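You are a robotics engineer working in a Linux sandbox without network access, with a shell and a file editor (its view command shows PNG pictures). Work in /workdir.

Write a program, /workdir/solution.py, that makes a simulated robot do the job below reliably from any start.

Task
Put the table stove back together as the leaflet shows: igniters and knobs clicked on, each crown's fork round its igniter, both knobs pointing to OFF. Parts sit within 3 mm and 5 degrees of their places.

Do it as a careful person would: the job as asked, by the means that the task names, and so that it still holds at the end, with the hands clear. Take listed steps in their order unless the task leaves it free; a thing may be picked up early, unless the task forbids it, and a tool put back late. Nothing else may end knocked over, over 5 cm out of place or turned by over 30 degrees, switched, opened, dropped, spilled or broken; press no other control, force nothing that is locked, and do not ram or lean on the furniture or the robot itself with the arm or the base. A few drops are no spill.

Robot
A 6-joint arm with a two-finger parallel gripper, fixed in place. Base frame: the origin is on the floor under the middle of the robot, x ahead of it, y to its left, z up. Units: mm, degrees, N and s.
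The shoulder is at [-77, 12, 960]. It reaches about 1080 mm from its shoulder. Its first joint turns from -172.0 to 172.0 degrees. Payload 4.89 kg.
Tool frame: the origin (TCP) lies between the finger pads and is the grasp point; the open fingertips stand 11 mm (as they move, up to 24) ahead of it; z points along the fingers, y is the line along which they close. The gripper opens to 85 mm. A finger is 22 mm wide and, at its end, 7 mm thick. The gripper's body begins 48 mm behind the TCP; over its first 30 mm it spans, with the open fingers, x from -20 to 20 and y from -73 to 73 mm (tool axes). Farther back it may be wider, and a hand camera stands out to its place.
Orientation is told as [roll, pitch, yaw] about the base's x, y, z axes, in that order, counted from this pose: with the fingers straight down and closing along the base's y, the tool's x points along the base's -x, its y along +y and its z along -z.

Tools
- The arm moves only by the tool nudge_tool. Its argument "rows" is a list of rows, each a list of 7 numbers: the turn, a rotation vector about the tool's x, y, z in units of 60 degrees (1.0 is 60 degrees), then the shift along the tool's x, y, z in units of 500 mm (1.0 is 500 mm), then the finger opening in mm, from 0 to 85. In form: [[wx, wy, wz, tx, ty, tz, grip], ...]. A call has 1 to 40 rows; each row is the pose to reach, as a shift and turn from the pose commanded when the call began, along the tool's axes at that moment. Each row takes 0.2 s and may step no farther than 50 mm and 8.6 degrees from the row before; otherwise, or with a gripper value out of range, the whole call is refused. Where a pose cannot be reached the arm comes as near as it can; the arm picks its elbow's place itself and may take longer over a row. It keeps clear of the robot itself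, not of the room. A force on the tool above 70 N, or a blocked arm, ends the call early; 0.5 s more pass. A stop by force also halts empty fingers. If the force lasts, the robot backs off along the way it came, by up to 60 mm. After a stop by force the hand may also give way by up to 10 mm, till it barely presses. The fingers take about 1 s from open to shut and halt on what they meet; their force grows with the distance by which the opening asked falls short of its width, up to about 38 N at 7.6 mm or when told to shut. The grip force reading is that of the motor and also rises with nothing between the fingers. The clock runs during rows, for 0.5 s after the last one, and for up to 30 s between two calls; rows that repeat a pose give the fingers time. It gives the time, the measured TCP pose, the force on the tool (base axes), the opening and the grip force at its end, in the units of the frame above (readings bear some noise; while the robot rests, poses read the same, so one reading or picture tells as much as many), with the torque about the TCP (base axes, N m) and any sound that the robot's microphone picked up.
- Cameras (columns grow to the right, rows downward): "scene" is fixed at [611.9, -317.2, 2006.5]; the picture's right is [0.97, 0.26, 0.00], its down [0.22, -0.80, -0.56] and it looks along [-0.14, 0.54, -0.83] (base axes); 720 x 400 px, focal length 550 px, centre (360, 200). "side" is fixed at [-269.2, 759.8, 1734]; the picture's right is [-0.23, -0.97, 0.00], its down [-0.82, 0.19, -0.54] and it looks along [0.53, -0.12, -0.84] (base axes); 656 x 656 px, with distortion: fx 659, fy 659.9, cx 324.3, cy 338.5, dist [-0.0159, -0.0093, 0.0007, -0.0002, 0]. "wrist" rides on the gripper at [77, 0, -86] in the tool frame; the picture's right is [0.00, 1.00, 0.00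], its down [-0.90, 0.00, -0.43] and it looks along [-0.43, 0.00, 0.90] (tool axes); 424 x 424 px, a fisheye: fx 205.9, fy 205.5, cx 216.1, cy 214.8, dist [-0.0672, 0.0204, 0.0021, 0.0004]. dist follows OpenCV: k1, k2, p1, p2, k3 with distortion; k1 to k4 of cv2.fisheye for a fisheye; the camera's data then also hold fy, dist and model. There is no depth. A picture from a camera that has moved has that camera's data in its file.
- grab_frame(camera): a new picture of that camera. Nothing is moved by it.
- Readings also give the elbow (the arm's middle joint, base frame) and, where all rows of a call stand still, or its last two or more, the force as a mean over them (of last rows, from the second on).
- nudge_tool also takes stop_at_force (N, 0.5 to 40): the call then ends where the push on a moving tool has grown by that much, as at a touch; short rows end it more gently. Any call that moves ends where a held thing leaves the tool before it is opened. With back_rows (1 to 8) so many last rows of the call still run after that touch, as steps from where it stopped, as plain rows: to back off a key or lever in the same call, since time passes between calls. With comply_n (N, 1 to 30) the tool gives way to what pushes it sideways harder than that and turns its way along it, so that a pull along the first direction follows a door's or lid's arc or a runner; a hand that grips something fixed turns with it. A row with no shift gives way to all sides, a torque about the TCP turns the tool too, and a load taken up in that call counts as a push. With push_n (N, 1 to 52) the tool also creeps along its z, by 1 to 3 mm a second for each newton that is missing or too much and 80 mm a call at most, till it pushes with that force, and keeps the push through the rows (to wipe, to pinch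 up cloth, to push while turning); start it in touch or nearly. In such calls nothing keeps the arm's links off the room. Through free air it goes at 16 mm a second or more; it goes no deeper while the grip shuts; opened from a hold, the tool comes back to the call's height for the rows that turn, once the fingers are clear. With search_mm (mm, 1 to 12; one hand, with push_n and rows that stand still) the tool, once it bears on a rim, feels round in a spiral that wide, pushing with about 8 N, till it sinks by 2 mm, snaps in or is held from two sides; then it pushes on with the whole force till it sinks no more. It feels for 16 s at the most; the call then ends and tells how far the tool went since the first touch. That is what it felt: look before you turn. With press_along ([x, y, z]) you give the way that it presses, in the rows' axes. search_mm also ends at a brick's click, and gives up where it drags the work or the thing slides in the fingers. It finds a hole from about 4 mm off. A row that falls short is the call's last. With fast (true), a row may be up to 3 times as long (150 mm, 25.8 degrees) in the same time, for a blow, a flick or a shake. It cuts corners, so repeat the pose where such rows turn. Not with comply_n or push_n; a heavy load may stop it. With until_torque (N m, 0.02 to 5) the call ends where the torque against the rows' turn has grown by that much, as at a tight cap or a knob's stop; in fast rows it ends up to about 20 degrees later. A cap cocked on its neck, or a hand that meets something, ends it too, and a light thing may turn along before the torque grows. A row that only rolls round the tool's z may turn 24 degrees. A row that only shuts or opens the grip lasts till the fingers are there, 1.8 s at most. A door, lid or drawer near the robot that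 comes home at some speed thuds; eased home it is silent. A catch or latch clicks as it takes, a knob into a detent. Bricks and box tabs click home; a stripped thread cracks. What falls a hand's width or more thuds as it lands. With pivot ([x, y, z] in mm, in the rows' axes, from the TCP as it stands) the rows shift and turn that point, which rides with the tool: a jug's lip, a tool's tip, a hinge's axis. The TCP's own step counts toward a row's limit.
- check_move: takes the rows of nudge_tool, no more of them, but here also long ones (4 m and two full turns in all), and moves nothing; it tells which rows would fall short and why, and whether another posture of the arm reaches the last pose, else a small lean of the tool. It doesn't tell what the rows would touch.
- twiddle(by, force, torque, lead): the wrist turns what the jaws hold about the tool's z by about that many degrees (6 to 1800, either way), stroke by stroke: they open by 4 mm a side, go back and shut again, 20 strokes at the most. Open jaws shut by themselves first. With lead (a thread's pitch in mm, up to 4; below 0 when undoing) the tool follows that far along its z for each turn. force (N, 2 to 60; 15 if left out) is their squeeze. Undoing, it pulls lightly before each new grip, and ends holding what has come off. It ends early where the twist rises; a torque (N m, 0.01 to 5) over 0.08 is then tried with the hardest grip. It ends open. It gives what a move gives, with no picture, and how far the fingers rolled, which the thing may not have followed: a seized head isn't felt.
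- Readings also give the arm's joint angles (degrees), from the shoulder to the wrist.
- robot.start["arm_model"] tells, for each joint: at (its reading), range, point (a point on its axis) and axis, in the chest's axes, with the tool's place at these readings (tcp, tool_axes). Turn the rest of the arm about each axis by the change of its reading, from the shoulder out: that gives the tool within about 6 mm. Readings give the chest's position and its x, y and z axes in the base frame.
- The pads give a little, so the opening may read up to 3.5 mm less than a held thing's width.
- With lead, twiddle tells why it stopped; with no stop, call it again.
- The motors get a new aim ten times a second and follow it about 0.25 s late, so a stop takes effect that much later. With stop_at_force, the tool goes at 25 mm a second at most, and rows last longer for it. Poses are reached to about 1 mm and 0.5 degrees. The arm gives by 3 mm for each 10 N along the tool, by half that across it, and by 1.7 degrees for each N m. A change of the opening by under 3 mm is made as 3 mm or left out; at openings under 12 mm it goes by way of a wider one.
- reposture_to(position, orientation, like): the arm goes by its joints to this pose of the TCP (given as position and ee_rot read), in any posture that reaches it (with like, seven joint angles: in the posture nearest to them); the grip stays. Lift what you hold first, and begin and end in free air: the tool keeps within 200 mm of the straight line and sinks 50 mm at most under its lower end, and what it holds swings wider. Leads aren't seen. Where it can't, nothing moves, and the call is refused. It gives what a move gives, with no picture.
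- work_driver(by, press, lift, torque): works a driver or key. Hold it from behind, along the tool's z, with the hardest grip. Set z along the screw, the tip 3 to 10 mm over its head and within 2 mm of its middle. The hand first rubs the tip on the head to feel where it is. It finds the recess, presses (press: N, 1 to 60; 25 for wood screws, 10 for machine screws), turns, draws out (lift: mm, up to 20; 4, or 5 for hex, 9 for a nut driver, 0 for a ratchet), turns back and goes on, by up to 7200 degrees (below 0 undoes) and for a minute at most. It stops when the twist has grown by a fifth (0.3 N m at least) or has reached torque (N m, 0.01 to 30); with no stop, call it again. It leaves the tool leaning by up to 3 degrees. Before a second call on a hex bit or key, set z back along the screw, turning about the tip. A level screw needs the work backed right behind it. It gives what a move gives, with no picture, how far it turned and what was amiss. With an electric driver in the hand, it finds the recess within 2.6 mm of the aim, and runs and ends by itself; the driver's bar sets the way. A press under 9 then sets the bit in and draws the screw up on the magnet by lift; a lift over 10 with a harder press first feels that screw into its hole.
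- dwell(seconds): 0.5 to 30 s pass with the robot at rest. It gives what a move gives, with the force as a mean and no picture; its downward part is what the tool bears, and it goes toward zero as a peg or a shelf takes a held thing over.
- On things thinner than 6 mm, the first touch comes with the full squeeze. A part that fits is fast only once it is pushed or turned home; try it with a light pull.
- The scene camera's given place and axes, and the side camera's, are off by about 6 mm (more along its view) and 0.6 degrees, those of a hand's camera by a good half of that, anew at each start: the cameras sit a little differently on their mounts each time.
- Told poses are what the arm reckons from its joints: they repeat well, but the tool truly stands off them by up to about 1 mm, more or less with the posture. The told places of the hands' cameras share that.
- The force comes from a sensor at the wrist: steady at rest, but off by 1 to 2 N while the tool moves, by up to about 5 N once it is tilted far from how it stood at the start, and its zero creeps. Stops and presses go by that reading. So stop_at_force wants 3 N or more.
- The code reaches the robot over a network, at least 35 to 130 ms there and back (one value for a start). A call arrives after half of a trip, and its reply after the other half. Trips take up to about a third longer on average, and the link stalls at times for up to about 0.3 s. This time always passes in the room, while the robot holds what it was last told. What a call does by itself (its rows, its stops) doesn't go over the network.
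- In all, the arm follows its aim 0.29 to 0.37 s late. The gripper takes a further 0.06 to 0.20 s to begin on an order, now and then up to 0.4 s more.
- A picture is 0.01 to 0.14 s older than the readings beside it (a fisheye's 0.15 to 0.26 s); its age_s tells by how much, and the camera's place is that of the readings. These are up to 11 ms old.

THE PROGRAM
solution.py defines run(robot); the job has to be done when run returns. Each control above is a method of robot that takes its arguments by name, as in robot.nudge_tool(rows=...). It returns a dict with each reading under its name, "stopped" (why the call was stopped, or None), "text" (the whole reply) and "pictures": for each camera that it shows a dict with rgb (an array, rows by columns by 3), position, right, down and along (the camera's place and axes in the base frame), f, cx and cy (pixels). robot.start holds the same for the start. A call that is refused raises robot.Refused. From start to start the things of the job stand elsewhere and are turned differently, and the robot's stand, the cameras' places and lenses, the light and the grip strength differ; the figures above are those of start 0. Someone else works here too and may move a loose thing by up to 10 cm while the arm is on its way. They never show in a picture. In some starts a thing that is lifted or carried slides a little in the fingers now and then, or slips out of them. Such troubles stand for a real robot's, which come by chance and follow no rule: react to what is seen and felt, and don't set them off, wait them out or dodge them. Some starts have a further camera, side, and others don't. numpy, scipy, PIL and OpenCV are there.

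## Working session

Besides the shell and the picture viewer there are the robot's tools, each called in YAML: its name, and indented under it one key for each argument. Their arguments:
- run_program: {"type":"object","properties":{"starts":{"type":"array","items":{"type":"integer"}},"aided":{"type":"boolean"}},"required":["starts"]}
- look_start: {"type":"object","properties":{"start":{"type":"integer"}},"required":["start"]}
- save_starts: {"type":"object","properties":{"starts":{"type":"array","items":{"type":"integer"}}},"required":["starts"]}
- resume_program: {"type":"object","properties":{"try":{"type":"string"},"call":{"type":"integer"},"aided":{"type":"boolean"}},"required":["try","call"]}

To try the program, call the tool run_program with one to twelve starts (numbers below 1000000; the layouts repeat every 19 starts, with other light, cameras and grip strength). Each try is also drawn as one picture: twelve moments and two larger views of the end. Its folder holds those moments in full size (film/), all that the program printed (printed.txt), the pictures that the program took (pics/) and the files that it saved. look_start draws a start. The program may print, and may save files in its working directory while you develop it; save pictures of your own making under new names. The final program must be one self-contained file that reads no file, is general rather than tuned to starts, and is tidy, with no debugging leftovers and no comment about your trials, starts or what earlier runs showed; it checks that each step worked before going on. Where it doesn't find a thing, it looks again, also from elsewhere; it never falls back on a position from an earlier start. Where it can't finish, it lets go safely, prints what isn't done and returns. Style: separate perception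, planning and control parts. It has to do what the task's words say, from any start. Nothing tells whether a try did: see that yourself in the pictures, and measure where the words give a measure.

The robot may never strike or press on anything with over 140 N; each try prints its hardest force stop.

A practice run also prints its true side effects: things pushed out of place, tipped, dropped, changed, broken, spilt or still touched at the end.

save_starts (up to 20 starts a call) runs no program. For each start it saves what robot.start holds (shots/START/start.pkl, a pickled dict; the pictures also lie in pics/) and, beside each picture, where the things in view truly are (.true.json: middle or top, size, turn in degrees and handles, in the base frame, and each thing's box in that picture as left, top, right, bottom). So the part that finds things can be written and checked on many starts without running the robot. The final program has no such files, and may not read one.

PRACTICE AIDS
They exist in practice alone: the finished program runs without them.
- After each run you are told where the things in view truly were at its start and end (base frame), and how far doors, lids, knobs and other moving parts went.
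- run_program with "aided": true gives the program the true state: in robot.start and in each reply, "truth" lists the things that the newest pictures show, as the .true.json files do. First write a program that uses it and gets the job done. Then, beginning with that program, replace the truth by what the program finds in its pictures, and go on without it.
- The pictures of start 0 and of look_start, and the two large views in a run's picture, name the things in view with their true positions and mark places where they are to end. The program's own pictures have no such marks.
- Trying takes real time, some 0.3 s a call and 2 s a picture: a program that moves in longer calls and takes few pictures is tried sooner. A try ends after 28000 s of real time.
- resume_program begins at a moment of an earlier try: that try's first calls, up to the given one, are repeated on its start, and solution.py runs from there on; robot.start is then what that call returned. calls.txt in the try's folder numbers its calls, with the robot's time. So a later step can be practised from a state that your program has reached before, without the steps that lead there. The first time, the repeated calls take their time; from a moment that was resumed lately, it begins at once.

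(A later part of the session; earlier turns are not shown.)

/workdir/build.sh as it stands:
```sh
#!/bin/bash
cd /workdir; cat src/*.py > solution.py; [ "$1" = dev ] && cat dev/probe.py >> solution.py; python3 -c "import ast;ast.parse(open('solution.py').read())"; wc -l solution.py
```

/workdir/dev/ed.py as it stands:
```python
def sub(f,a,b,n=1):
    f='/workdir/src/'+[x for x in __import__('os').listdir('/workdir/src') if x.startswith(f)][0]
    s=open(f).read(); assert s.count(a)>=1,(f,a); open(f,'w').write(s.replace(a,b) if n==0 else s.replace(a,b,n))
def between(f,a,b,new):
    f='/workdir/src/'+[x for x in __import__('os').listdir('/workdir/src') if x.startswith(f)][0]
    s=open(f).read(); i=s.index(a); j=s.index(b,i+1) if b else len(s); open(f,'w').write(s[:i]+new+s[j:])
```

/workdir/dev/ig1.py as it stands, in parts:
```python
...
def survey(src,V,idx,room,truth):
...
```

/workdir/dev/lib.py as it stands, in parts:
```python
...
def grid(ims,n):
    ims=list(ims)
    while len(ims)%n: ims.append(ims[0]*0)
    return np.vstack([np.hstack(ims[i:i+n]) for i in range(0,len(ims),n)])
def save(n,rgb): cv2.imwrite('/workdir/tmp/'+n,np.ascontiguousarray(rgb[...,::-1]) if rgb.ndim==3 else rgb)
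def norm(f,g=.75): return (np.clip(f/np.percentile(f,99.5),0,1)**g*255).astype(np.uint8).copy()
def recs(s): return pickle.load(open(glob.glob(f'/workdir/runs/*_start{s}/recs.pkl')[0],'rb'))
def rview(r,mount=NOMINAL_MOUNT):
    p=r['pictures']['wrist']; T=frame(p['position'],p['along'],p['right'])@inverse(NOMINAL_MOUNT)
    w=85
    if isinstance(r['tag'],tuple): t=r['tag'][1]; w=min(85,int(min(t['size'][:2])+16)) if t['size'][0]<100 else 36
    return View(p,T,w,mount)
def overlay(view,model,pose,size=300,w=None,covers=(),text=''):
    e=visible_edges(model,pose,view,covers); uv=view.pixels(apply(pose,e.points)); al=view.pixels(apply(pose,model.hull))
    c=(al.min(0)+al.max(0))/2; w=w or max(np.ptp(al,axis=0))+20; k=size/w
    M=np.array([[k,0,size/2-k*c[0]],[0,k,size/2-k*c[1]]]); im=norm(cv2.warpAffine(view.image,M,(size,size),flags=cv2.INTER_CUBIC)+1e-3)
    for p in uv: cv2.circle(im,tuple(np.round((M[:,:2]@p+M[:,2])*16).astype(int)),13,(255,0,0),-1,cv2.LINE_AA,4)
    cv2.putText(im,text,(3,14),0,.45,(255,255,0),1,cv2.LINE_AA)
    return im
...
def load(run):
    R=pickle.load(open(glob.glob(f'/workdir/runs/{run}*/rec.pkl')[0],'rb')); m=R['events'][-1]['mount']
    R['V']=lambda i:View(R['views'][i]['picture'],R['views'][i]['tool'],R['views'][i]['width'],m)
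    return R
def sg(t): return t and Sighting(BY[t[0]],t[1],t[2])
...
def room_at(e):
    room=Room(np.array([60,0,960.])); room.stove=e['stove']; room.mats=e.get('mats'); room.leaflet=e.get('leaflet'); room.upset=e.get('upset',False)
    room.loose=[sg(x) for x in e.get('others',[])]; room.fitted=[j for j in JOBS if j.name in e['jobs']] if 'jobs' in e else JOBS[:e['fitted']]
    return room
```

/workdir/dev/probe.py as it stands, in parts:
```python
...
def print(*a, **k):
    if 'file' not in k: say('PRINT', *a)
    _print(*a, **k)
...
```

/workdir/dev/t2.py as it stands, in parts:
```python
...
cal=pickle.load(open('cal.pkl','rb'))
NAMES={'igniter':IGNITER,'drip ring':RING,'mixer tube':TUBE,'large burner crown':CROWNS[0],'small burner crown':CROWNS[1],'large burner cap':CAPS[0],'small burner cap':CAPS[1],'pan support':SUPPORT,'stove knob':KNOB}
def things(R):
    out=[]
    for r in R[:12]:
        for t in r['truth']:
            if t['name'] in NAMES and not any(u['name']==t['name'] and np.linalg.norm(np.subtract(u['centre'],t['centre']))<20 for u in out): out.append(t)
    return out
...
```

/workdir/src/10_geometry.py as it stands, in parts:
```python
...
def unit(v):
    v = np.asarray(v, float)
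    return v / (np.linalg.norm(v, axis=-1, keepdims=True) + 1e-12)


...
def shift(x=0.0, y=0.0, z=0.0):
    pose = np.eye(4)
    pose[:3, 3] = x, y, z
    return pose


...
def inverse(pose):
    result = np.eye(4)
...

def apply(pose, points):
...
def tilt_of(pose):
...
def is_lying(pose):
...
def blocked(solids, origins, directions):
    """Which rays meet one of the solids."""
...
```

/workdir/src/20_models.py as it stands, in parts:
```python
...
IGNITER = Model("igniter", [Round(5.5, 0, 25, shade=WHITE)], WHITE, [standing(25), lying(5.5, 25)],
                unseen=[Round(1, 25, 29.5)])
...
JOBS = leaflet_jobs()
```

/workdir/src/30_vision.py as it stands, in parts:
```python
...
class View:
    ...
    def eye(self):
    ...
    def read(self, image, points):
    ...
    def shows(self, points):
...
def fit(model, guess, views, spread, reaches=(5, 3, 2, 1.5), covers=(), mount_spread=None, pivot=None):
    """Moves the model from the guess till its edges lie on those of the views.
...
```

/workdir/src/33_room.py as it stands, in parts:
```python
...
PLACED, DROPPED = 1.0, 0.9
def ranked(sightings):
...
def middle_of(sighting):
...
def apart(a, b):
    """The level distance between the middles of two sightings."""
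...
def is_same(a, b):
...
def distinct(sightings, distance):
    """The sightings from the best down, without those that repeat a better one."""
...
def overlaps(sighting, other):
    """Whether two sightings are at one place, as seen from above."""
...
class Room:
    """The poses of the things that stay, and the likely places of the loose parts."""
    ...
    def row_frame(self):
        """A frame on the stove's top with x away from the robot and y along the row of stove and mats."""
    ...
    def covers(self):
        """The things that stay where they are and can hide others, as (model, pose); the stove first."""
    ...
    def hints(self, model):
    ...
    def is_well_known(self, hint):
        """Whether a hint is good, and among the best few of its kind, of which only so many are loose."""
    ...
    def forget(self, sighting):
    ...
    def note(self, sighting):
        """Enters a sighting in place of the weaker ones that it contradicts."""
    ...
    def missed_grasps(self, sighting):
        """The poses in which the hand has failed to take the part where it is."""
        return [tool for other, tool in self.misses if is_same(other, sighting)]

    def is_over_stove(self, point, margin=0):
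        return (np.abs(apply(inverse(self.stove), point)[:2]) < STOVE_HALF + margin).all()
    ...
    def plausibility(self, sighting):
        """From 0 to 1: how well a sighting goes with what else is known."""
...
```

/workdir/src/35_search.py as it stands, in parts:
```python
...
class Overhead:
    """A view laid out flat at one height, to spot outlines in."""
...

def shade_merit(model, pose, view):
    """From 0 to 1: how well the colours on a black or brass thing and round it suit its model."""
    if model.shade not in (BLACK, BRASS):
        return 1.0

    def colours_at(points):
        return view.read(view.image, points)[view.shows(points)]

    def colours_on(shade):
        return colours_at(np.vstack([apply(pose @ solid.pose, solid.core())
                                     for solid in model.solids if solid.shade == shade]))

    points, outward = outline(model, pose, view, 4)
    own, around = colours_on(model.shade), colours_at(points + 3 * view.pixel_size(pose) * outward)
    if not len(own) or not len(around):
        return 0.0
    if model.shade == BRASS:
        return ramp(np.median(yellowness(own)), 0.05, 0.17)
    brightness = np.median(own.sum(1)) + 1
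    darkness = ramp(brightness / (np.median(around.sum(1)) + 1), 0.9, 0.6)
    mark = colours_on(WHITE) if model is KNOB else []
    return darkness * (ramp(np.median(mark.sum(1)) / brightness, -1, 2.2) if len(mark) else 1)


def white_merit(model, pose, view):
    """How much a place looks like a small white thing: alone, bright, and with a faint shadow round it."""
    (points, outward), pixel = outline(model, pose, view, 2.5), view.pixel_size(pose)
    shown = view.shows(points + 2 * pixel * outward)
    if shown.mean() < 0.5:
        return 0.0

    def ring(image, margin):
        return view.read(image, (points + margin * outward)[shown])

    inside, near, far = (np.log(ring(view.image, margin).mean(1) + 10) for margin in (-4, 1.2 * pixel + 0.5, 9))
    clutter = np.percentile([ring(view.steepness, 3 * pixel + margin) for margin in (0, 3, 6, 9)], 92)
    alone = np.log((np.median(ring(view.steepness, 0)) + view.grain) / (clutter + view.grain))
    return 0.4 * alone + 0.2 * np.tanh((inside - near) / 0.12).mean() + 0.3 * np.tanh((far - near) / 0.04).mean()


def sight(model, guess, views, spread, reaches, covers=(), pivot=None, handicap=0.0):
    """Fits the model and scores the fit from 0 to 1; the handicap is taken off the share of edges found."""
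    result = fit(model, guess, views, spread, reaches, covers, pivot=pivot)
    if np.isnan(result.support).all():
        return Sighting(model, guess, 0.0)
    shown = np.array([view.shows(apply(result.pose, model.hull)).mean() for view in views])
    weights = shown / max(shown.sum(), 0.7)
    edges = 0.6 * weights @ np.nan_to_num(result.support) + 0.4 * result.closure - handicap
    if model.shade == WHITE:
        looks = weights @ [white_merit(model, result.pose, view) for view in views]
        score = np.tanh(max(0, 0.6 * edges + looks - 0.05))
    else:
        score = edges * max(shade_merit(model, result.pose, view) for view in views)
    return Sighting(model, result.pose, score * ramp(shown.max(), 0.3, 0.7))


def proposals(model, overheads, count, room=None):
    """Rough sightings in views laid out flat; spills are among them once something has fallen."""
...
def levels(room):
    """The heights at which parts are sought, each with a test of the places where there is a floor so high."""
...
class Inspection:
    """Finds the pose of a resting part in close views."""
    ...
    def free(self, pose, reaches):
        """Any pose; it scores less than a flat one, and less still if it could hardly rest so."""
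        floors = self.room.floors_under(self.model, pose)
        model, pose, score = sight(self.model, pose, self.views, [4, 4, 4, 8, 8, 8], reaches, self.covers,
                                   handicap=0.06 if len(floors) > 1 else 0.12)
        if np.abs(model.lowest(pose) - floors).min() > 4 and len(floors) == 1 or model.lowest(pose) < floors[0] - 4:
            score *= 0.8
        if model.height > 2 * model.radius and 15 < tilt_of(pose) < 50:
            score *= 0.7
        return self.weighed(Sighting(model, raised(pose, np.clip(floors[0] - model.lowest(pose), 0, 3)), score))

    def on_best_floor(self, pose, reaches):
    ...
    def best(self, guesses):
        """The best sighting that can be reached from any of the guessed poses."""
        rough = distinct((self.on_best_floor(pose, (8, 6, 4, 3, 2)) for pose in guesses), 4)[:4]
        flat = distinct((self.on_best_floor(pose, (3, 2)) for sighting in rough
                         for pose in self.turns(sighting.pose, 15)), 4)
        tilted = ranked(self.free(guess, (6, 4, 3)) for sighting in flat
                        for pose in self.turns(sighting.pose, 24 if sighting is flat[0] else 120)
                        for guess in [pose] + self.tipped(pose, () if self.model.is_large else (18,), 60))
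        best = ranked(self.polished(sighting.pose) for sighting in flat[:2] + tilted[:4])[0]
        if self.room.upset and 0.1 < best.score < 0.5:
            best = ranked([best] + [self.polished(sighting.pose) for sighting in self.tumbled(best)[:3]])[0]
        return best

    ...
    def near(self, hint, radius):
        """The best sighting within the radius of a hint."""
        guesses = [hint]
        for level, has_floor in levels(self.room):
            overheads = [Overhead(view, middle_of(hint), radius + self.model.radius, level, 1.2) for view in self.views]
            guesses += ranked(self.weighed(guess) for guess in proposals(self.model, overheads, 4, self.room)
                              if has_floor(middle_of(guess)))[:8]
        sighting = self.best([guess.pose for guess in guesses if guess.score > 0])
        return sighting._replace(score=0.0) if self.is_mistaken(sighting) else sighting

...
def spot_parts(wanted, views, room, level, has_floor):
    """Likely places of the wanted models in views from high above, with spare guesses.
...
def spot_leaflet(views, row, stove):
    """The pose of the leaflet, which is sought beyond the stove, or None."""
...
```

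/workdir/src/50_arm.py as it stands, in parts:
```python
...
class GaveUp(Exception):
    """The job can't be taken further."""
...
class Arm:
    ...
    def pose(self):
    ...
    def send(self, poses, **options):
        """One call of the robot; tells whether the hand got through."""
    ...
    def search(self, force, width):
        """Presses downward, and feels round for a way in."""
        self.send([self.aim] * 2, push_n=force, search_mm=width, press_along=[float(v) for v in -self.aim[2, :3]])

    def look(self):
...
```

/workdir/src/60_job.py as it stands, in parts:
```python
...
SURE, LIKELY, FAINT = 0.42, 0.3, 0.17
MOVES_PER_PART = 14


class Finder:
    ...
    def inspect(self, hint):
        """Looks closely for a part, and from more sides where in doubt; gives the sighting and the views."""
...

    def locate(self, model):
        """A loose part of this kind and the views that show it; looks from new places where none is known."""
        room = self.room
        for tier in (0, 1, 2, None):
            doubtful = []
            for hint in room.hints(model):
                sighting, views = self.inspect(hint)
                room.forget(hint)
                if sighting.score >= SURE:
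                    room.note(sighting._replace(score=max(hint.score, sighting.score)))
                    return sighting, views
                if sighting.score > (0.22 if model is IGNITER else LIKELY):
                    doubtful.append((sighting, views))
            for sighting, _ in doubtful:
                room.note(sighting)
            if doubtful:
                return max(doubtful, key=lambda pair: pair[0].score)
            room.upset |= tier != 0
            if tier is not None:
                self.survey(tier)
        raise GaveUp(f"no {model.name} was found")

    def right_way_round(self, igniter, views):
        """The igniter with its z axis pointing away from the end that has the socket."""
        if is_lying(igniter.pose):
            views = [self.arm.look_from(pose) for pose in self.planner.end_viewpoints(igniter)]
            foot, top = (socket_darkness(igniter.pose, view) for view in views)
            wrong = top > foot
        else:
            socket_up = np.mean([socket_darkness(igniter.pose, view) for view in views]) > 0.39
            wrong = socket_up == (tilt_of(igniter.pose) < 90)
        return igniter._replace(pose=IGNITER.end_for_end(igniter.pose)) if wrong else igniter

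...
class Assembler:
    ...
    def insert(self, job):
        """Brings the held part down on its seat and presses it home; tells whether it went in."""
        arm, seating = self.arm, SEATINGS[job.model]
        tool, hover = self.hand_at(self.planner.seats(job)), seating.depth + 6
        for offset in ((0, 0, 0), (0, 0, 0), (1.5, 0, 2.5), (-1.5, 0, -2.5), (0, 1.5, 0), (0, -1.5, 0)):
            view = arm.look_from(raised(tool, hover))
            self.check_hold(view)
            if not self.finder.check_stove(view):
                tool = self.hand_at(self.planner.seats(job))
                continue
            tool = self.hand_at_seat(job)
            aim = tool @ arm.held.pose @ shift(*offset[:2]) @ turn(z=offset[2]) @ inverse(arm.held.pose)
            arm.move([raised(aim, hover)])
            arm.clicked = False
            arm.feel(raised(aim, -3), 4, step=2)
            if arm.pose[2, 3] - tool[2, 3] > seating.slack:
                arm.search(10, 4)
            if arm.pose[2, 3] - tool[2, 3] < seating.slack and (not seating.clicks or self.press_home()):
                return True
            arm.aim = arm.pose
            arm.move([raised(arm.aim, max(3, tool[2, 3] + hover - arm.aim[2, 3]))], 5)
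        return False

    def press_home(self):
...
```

```bash
cd /workdir/dev && cat > /tmp/e.py <<'EOF'
exec(open('/workdir/dev/ed.py').read())
sub('35','''    alone = np.log((np.median(ring(view.steepness, 0)) + view.grain) / (clutter + view.grain))
''','''    alone = max(-0.3, np.log((np.median(ring(view.steepness, 0)) + view.grain) / (clutter + view.grain)))
''')
sub('35','''        if model.height > 2 * model.radius and 15 < tilt_of(pose) < 50:
''','''        if model is IGNITER and not is_lying(pose):
''')
sub('35','''        looks = weights @ [white_merit(model, result.pose, view) for view in views]
''','''        weights = weights * [unhidden(model, result.pose, view, covers) for view in views]
        looks = weights @ [white_merit(model, result.pose, view) for view in views] / max(weights.sum(), 0.6)
''')
sub('35','''def shade_merit(''','''def unhidden(model, pose, view, covers):
    """The share of a thing that none of the covers hides."""
    points = apply(pose, model.core)
    hidden = [blocked(cover.solids, apply(inverse(place), points), unit(view.eye - points) @ place[:3, :3])
              for cover, place in covers]
    return 1 - np.any(hidden, 0).mean()


def shade_merit(''')
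EOF
python3 /tmp/e.py; export OMP_NUM_THREADS=1 OPENBLAS_NUM_THREADS=1; (python3 ig7.py 0 > /tmp/a.txt 2>&1 & python3 ig7.py 1 > /tmp/b.txt 2>&1; wait; cat /tmp/a.txt /tmp/b.txt)
```

```text
014_start38 survey T0.70 T0.52 f0.41 f0.34 f0.29
     T0.85/1 T0.61/2 T0.61/0 T0.41/1 T0.66/0 f0.43 f0.45 f0.44 f0.41 f0.19 T0.75/1 T0.68/1 T0.43/1
015_start41 survey T0.79 T0.78 f0.36 f0.35 f0.35
     T0.86/1 T0.67/1 T0.62/1 T0.87/1 T0.65/2 T0.57/2 T0.49/4
015_start48 survey T0.79 T0.65 f0.38 f0.35 f0.31
     T0.77/1 T0.57/2 T0.56/1 T0.61/1 T0.41/2
016_start48 survey T0.80 T0.68 f0.39 f0.36 f0.32
     
017_start59 survey T0.55 T0.52 f0.37 f0.33 f0.31
     T0.62/1 T0.62/3(tilt75v90) T0.61/1 T0.72/1 T0.67/2 MISS0.44 T0.65/1 T0.62/1
017_start64 survey T0.80 f0.36 f0.35 f0.34 f0.32
     T0.82/1 T0.44/6(tilt0v90) T0.24/2 T0.39/2 T0.37/6 T0.55/6 T0.57/2 T0.46/1 f0.10 T0.55/2 T0.59/1 T0.41/2
017_start68 survey T0.72 f0.34 f0.33 f0.33 f0.32
     T0.72/1 f0.23 T0.63/2(tilt109v63) T0.64/1 T0.50/1
018_start63 survey T0.78 T0.71 f0.39 f0.37 f0.33
     T0.77/1 T0.81/1 T0.57/1 T0.52/1 T0.83/0 T0.60/0 T0.56/1
018_start66 survey T0.66 T0.63 f0.46 f0.33 f0.30
     T0.80/1 T0.51/2 T0.37/1 T0.69/1 T0.62/2 T0.45/1
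018_start70 survey T0.68 T0.61 f0.32 f0.31 f0.29
     T0.74/1 T0.74/1 T0.67/1 T0.53/1 T0.78/1 T0.68/1 T0.48/1
19 T0.74 f0.36 f0.35 f0.31 f0.31 | 0.71/2.4/89v90 0.87/1.4/90v90
21 T0.59 T0.51 f0.36 f0.29 f0.28 | 0.64/1.1/90v90 0.58/0.9/90v90
23 T0.68 f0.48 T0.41 f0.34 f0.30 | 0.70/1.4/74v67 0.80/1.1/90v90
25 T0.77 T0.68 f0.46 f0.34 f0.33 | 0.82/1.6/90v90
27 T0.76 T0.72 f0.37 f0.32 f0.32 | 0.84/0.8/90v90 0.85/0.7/90v90
29 T0.83 T0.70 f0.41 f0.41 f0.34 | 0.64/1.7/90v90 0.78/1.5/0v0
31 T0.76 T0.54 f0.36 f0.33 f0.29 | 0.66/1.2/90v90 0.89/1.0/90v90
33 T0.78 T0.51 f0.38 f0.31 f0.30 | 0.85/1.6/90v90
35 T0.82 T0.64 f0.45 f0.36 f0.35 | 0.90/1.6/90v90
37 T0.83 T0.81 f0.40 f0.35 f0.35 | 0.83/1.6/90v90 0.88/0.9/90v90
015_start39 survey T0.80 T0.63 f0.36 f0.33 f0.32
     T0.79/1 T0.83/0 T0.63/0 T0.58/1
015_start45 survey T0.86 f0.39 f0.38 f0.32 f0.32
     T0.88/1 T0.64/1 T0.51/1 T0.63/8 T0.61/1 T0.74/1 T0.63/1 T0.73/1 T0.68/1 T0.70/1 T0.73/1 T0.73/1 T0.68/1 T0.74/2 T0.72/1 T0.68/1(tilt82v90) T0.76/0
016_start41 survey T0.80 T0.78 f0.36 f0.34 f0.34
     
017_start57 survey T0.77 T0.57 f0.36 f0.34 f0.31
     T0.88/1 T0.68/1 T0.45/0 T0.81/1 T0.67/1 T0.53/1
017_start61 survey T0.66 f0.37 f0.36 f0.33 f0.32
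017_start61 survey f0.45 f0.38 T0.35 f0.33
     T0.82/1 T0.64/1 T0.49/3 T0.64/1(tilt82v90) T0.64/1 T0.63/2 f0.31 f0.24 T0.67/4(tilt90v67) T0.54/1 T0.52/1(tilt107v67) f0.24 f0.17 f0.34 T0.54/1 T0.72/4(tilt90v67) T0.64/1 f0.24 MISS0.12 MISS0.18 MISS0.20 MISS0.25 MISS0.20 MISS0.22 MISS0.18 MISS0.19 MISS0.16 MISS0.15 MISS0.14 MISS0.16 MISS0.15 f0.04 MISS0.13
017_start67 survey T0.79 T0.68 f0.42 f0.39 f0.36
     T0.81/1 T0.56/1 T0.55/2 T0.63/1 T0.42/1
018_start62 survey T0.83 T0.73 f0.36 f0.33 f0.32
     T0.89/1 T0.70/1 T0.60/1 T0.81/0 T0.63/1 T0.62/1
018_start65 survey T0.76 T0.66 f0.41 f0.33 f0.33
     T0.80/0 T0.59/1 T0.37/2 T0.83/0 T0.62/3 T0.46/1
018_start69 survey T0.78 T0.46 f0.39 f0.31 f0.31
018_start69 survey T0.49 f0.37 f0.33 f0.32
018_start69 survey f0.41 T0.35 f0.31 f0.30
     T0.85/1 T0.67/3(tilt99v90) T0.51/1 T0.41/1 f0.12 f0.12 f0.12 f0.17 f0.13 f0.14 f0.12 f0.12 f0.25 f0.24 f0.30 f0.26 MISS0.03 f0.16 f0.10 T0.59/1 f0.11 MISS0.17 MISS0.12 f0.14 f0.25 f0.09 T0.57/1 T0.33/5 f0.12 f0.13 f0.17 f0.10 f0.22 f0.07 f0.12 f0.28 f0.22 MISS0.10 T0.59/1 f0.18 f0.08 f0.14 f0.12 f0.07 f0.08 f0.25 T0.57/4 T0.45/4 f0.12 f0.20 f0.21 T0.69/1 T0.54/1
20 T0.80 T0.61 f0.33 f0.33 f0.32 | 0.86/1.7/90v90 0.88/2.3/0v0
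22 T0.84 T0.80 f0.32 f0.32 f0.30 | 0.89/1.1/90v90 0.88/1.1/90v90
24 T0.77 T0.65 f0.41 f0.35 f0.33 | 0.82/0.8/90v90
26 T0.82 T0.57 f0.33 f0.28 f0.28 | 0.88/1.7/90v90
28 T0.76 T0.69 f0.41 f0.37 f0.30 | 0.75/1.1/90v90
30 T0.75 T0.47 f0.34 f0.32 f0.31 | 0.75/1.4/0v0 0.65/2.0/122v63
32 T0.65 T0.47 f0.35 f0.30 f0.30 | 0.81/2.6/90v90 0.77/2.6/87v90
34 T0.84 T0.74 f0.35 f0.33 f0.32 | 0.87/1.8/90v90
36 T0.72 T0.56 f0.31 f0.30 f0.29 | 0.78/1.6/90v90 0.90/0.8/90v90
```

```bash
cd /workdir/dev && cat > ig8.py <<'EOF'
__name__='x'; exec(open('t2.py').read())
ims=[]
for run,ks in (('014_start38',(5,6,8)),('017_start59',(5,)),('015_start45',(3,)),('017_start64',(1,2,4))):
  R=load(run)
  for k in ks:
    e=[e for e in R['events'] if e['kind']=='examine' and len(e['views'])>=2 and e['hint'][0]=='igniter'][k]; room=room_at(e); room.loose=[]; h=sg(e['hint'])
    V=[R['V'](i) for i in e['views']]; I=Inspection(IGNITER,V,room); g=I.near(h,20)
    if g.score<.42: g=ranked([g,I.near(h,130)])[0]
    r=fit(IGNITER,g.pose,V,[.01]*6,(1.5,)); print(run,k,'hint',round(h.score,2),round(tilt_of(h.pose)),'->',round(apart(g,h)),round(tilt_of(g.pose)),round(g.score,2),r.support,round(r.closure,2),np.array([white_merit(IGNITER,g.pose,v) for v in V]),[(t['centre'],t['tilt']) for t in R['views'][e['views'][0]]['truth'] if t['name']=='igniter'],middle_of(g))
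    ims+=[overlay(v,IGNITER,g.pose,200,w=90,text=f'{run[-2:]} {k}') for v in V[:2]]
save('a.png',grid(ims,4))
EOF
python3 ig8.py
```

```text
014_start38 5 hint 0.5 2 -> 3 71 0.43 [0.43 0.62] 0.32 [0.27 0.29] [([151.0, 822.0, 753.0], 90), ([245.0, 613.0, 820.0], 0)] [509.66 682.7  765.04]
014_start38 6 hint 1.0 71 -> 4 70 0.45 [0.61 0.43] 0.35 [0.32 0.27] [([151.0, 822.0, 753.0], 90), ([245.0, 613.0, 820.0], 0)] [511.34 686.79 766.33]
014_start38 8 hint 1.0 7 -> 3 67 0.41 [0.59 0.38] 0.21 [0.31 0.25] [([151.0, 822.0, 753.0], 90), ([245.0, 613.0, 820.0], 0)] [513.12 689.6  764.53]
017_start59 5 hint 0.54 87 -> 12 0 0.44 [0.17 0.48] 0.17 [-0.08  0.8 ] [([351.0, 507.0, 820.0], 0), ([676.0, 430.0, 745.0], 90)] [676.75 420.46 759.64]
015_start45 3 hint 0.39 1 -> 13 90 0.63 [0.09 0.68] 0.2 [-0.14  0.68] [([260.0, 660.0, 753.0], 90), ([316.0, 542.0, 820.0], 0)] [262.98 660.63 745.38]
017_start64 1 hint 1.0 90 -> 4 0 0.44 [0.23 0.16] 0.05 [0.43 0.45] [([260.0, 660.0, 753.0], 90), ([328.0, 416.0, 805.0], 90)] [325.91 415.68 812.62]
017_start64 2 hint 1.0 0 -> 2 0 0.24 [0.23 0.19] 0.09 [0.22 0.17] [([260.0, 660.0, 753.0], 90), ([330.0, 414.0, 815.0], 180)] [329.28 415.78 812.56]
017_start64 4 hint 1.0 0 -> 33 91 0.37 [0.45 0.34] 0.0 [0.45 0.28] [([260.0, 660.0, 753.0], 90), ([310.0, 395.0, 805.0], 90)] [310.06 388.71 808.77]
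```

View /workdir/tmp/a.png

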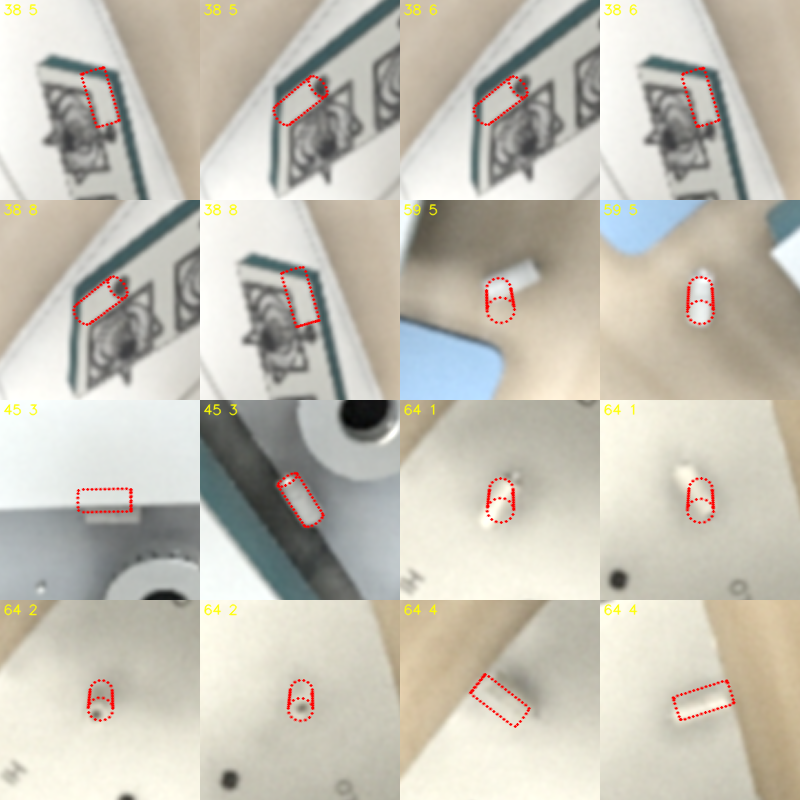

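```bash
cd /workdir/dev && cat > /tmp/e.py <<'EOF'
exec(open('/workdir/dev/ed.py').read())
sub('35','''        rough = distinct((self.on_best_floor(pose, (8, 6, 4, 3, 2)) for pose in guesses), 4)[:4]
''','''        reaches = (4, 3, 2, 2) if self.model is IGNITER else (8, 6, 4, 3, 2)
        rough = distinct((self.on_best_floor(pose, reaches) for pose in guesses), 4)[:4]
''')
sub('35','''        sighting = self.best([guess.pose for guess in guesses if guess.score > 0])
''','''        stays_down = self.model is IGNITER and hint.score == PLACED and is_lying(hint.pose)
        sighting = self.best([guess.pose for guess in guesses if guess.score > 0 and is_lying(guess.pose) >= stays_down])
''')
sub('33','''        return [tool for other, tool in self.misses if is_same(other, sighting)]
''','''        return [tool for other, tool in self.misses
                if is_same(other, sighting) and is_lying(other.pose) == is_lying(sighting.pose)]
''')
EOF
python3 /tmp/e.py; cat > ig10.py <<'EOF'
__name__='x'; exec(open('t2.py').read())
sv={**pickle.load(open('survey27.pkl','rb')),**pickle.load(open('survey37.pkl','rb'))}; out=[]
def surv(src,V,room,T):
    O=[Overhead(v,v.eye,1.05*(v.eye[2]-744),744,2.) for v in V]; rows=[]; others=[t for t in T if t['name'] in NAMES and t['name']!='igniter']
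    for g in proposals(IGNITER,O,10):
        m=middle_of(g)
        if room.is_over_stove(m) or not room.plausibility(g) or any(overlaps(g,o) for o in room.loose): continue
        near=sorted((v for v in V if v.shows([m])[0]),key=lambda v:np.linalg.norm(v.eye-m))[:3]
        if not near: continue
        d=[(np.linalg.norm(m-t['centre']),tuple(np.round(t['centre'],-1))) for t in T if t['name']=='igniter']; d=min(d)
        a=sight(IGNITER,g.pose,near,[4,4,4,7,7,7],(4,3,2,1.5),room.covers()); b=sight(IGNITER,g.pose,near,[2,2,4,.1,.1,7],(2,1.5),room.covers(),shift(*m))
        c=[sight(IGNITER,b.pose,[v],[.3]*6,(1.5,),room.covers()).score for v in near]
        rows.append((d[1] if d[0]<11 else None if d[0]>25 else 'x',g.score,a.score,b.score,max(c),m))
    out.append((src,rows))
part=int(sys.argv[1]); runs=[f.split('/')[-2] for f in sorted(glob.glob('/workdir/runs/*/rec.pkl'))]
def loose(V,room):
    W=[j.model for j in JOBS if j.model is not IGNITER]; room.loose=[]; F=spot_parts(W,V,room,*levels(room)[0]); room.loose=F; room.loose=[f for f in F if f.score>.4 and room.is_well_known(f._replace(score=f.score+1e-9 if f.score>.5 else .51))]
for run in runs[part::2]:
    R=load(run); e=R['events'][0]; room=room_at(e); idx=range(e['last']-4,e['last']+1); V=[R['V'](i) for i in idx]
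    if room.leaflet is None: room.leaflet=spot_leaflet(V,room.row_frame(),room.stove)
    loose(V,room); surv(run,V,room,sum((R['views'][i]['truth'] for i in idx),[]))
for s in range(19+part,38,2):
    R=recs(s); m,S=cal[s]; room=Room(np.array([60,0,960.])); room.stove=S; room.mats,room.leaflet,L=sv[s]; room.loose=[sg(x) for x in L]; room.loose=[o for o in room.loose if o.model is not IGNITER and room.is_well_known(o)]
    surv(s,[rview(R[i],m) for i in [1,8,9,10,11]],room,things(R))
pickle.dump(out,open(f'igs{part}.pkl','wb'))
EOF
cat > ig11.py <<'EOF'
import pickle,numpy as np
O=pickle.load(open('igs0.pkl','rb'))+pickle.load(open('igs1.pkl','rb'))
for name,f in {'match':lambda m,a,b,c:m,'now':lambda m,a,b,c:(2*a+m)/3,'b':lambda m,a,b,c:(2*b+m)/3,'b+m':lambda m,a,b,c:(b+m)/2,'b+2m':lambda m,a,b,c:(b+2*m)/3,'c+m':lambda m,a,b,c:(c+m)/2,'c+2m':lambda m,a,b,c:(c+2*m)/3,'b+c+2m':lambda m,a,b,c:(b+c+2*m)/4}.items():
    ranks=[];ts=[];fs=[]
    for src,rows in O:
        F=[]
        for r in sorted((r for r in rows if r[0] is None),key=lambda r:-f(*r[1:5])):
            if all(np.linalg.norm(r[5]-o[5])>15 for o in F): F.append(r)
        F=np.array([f(*r[1:5]) for r in F]); fs.append(F[0])
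        for k in {r[0] for r in rows}-{None,'x'}:
            t=max(f(*r[1:5]) for r in rows if r[0]==k); ranks.append((int((F>t).sum()),str(src)[-2:])); ts.append(t)
    print(name,len(ranks),sorted(ranks)[::-1][:9],np.percentile(ts,[0,5,20]).round(2),np.percentile(fs,[50,100]).round(2))
EOF
export OMP_NUM_THREADS=1 OPENBLAS_NUM_THREADS=1; (python3 ig10.py 0 > /tmp/a.txt 2>&1 & python3 ig10.py 1 > /tmp/b.txt 2>&1; wait; cat /tmp/a.txt /tmp/b.txt; python3 ig11.py)
```

```text
match 76 [(24, '69'), (15, '23'), (9, '61'), (9, '21'), (8, '31'), (6, '41'), (5, '68'), (5, '45'), (4, '70')] [0.72 0.8  0.85] [0.87 0.92]
now 76 [(11, '68'), (1, '61'), (1, '23'), (1, '19'), (0, '70'), (0, '70'), (0, '69'), (0, '69'), (0, '68')] [0.28 0.36 0.54] [0.39 0.51]
b 76 [(9, '68'), (5, '19'), (1, '23'), (0, '70'), (0, '70'), (0, '69'), (0, '69'), (0, '68'), (0, '67')] [0.28 0.38 0.51] [0.37 0.48]
b+m 76 [(8, '68'), (1, '23'), (1, '19'), (0, '70'), (0, '70'), (0, '69'), (0, '69'), (0, '68'), (0, '67')] [0.42 0.49 0.58] [0.47 0.55]
b+2m 76 [(9, '61'), (5, '68'), (1, '57'), (1, '38'), (1, '23'), (0, '70'), (0, '70'), (0, '69'), (0, '69')] [0.54 0.59 0.65] [0.59 0.65]
c+m 76 [(4, '68'), (2, '61'), (1, '23'), (0, '70'), (0, '70'), (0, '69'), (0, '69'), (0, '68'), (0, '67')] [0.48 0.57 0.68] [0.55 0.66]
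c+2m 76 [(3, '61'), (2, '68'), (1, '23'), (0, '70'), (0, '70'), (0, '69'), (0, '69'), (0, '68'), (0, '67')] [0.59 0.66 0.72] [0.63 0.7 ]
b+c+2m 76 [(3, '68'), (1, '61'), (1, '23'), (0, '70'), (0, '70'), (0, '69'), (0, '69'), (0, '68'), (0, '67')] [0.45 0.52 0.62] [0.51 0.58]
```

```bash
cd /workdir/dev && cat > /tmp/e.py <<'EOF'
exec(open('/workdir/dev/ed.py').read())
between('60','    def locate(self','    def right_way_round','''    def locate(self, model):
        """A loose part of this kind and the views that show it; looks from new places while none is sure."""
        room, doubtful = self.room, []
        for tier in (0, 1, 2, None):
            for hint in room.hints(model):
                sighting, views = self.inspect(hint)
                room.forget(hint)
                if sighting.score >= SURE:
                    room.note(sighting._replace(score=max(hint.score, sighting.score)))
                    return sighting, views
                if sighting.score > LIKELY:
                    doubtful.append((sighting, views))
            if doubtful and tier in (2, None):
                sighting, views = max(doubtful, key=lambda pair: pair[0].score)
                room.note(sighting)
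                return sighting, views
            room.upset |= tier != 0 and not doubtful
            if tier is not None:
                self.survey(tier)
        raise GaveUp(f"no {model.name} was found")

''')
sub('60','''            if arm.pose[2, 3] - tool[2, 3] > seating.slack:
                arm.search(10, 4)
            if arm.pose[2, 3] - tool[2, 3] < seating.slack and (not seating.clicks or self.press_home()):
''','''            slack = seating.slack
            if arm.pose[2, 3] - tool[2, 3] > slack and arm.search(10, 4):
                slack += UNSEEN_SLIDE
            if arm.pose[2, 3] - tool[2, 3] < slack and (not seating.clicks or self.press_home()):
''')
sub('60','''MOVES_PER_PART = 14
''','''MOVES_PER_PART = 16

# How far a part may have slid down the fingers without the hand's camera showing it.
UNSEEN_SLIDE = 6.0
''')
sub('50','''        """Presses downward, and feels round for a way in."""
        self.send([self.aim] * 2, push_n=force, search_mm=width, press_along=[float(v) for v in -self.aim[2, :3]])
''','''        """Presses downward and feels round for a way in; tells whether it has felt one."""
        self.send([self.aim] * 2, push_n=force, search_mm=width, press_along=[float(v) for v in -self.aim[2, :3]])
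        return "sank" in str(self.reading["stopped"])
''')
EOF
python3 /tmp/e.py; cd ..; ./build.sh dev
```

```text
2009 solution.py
```

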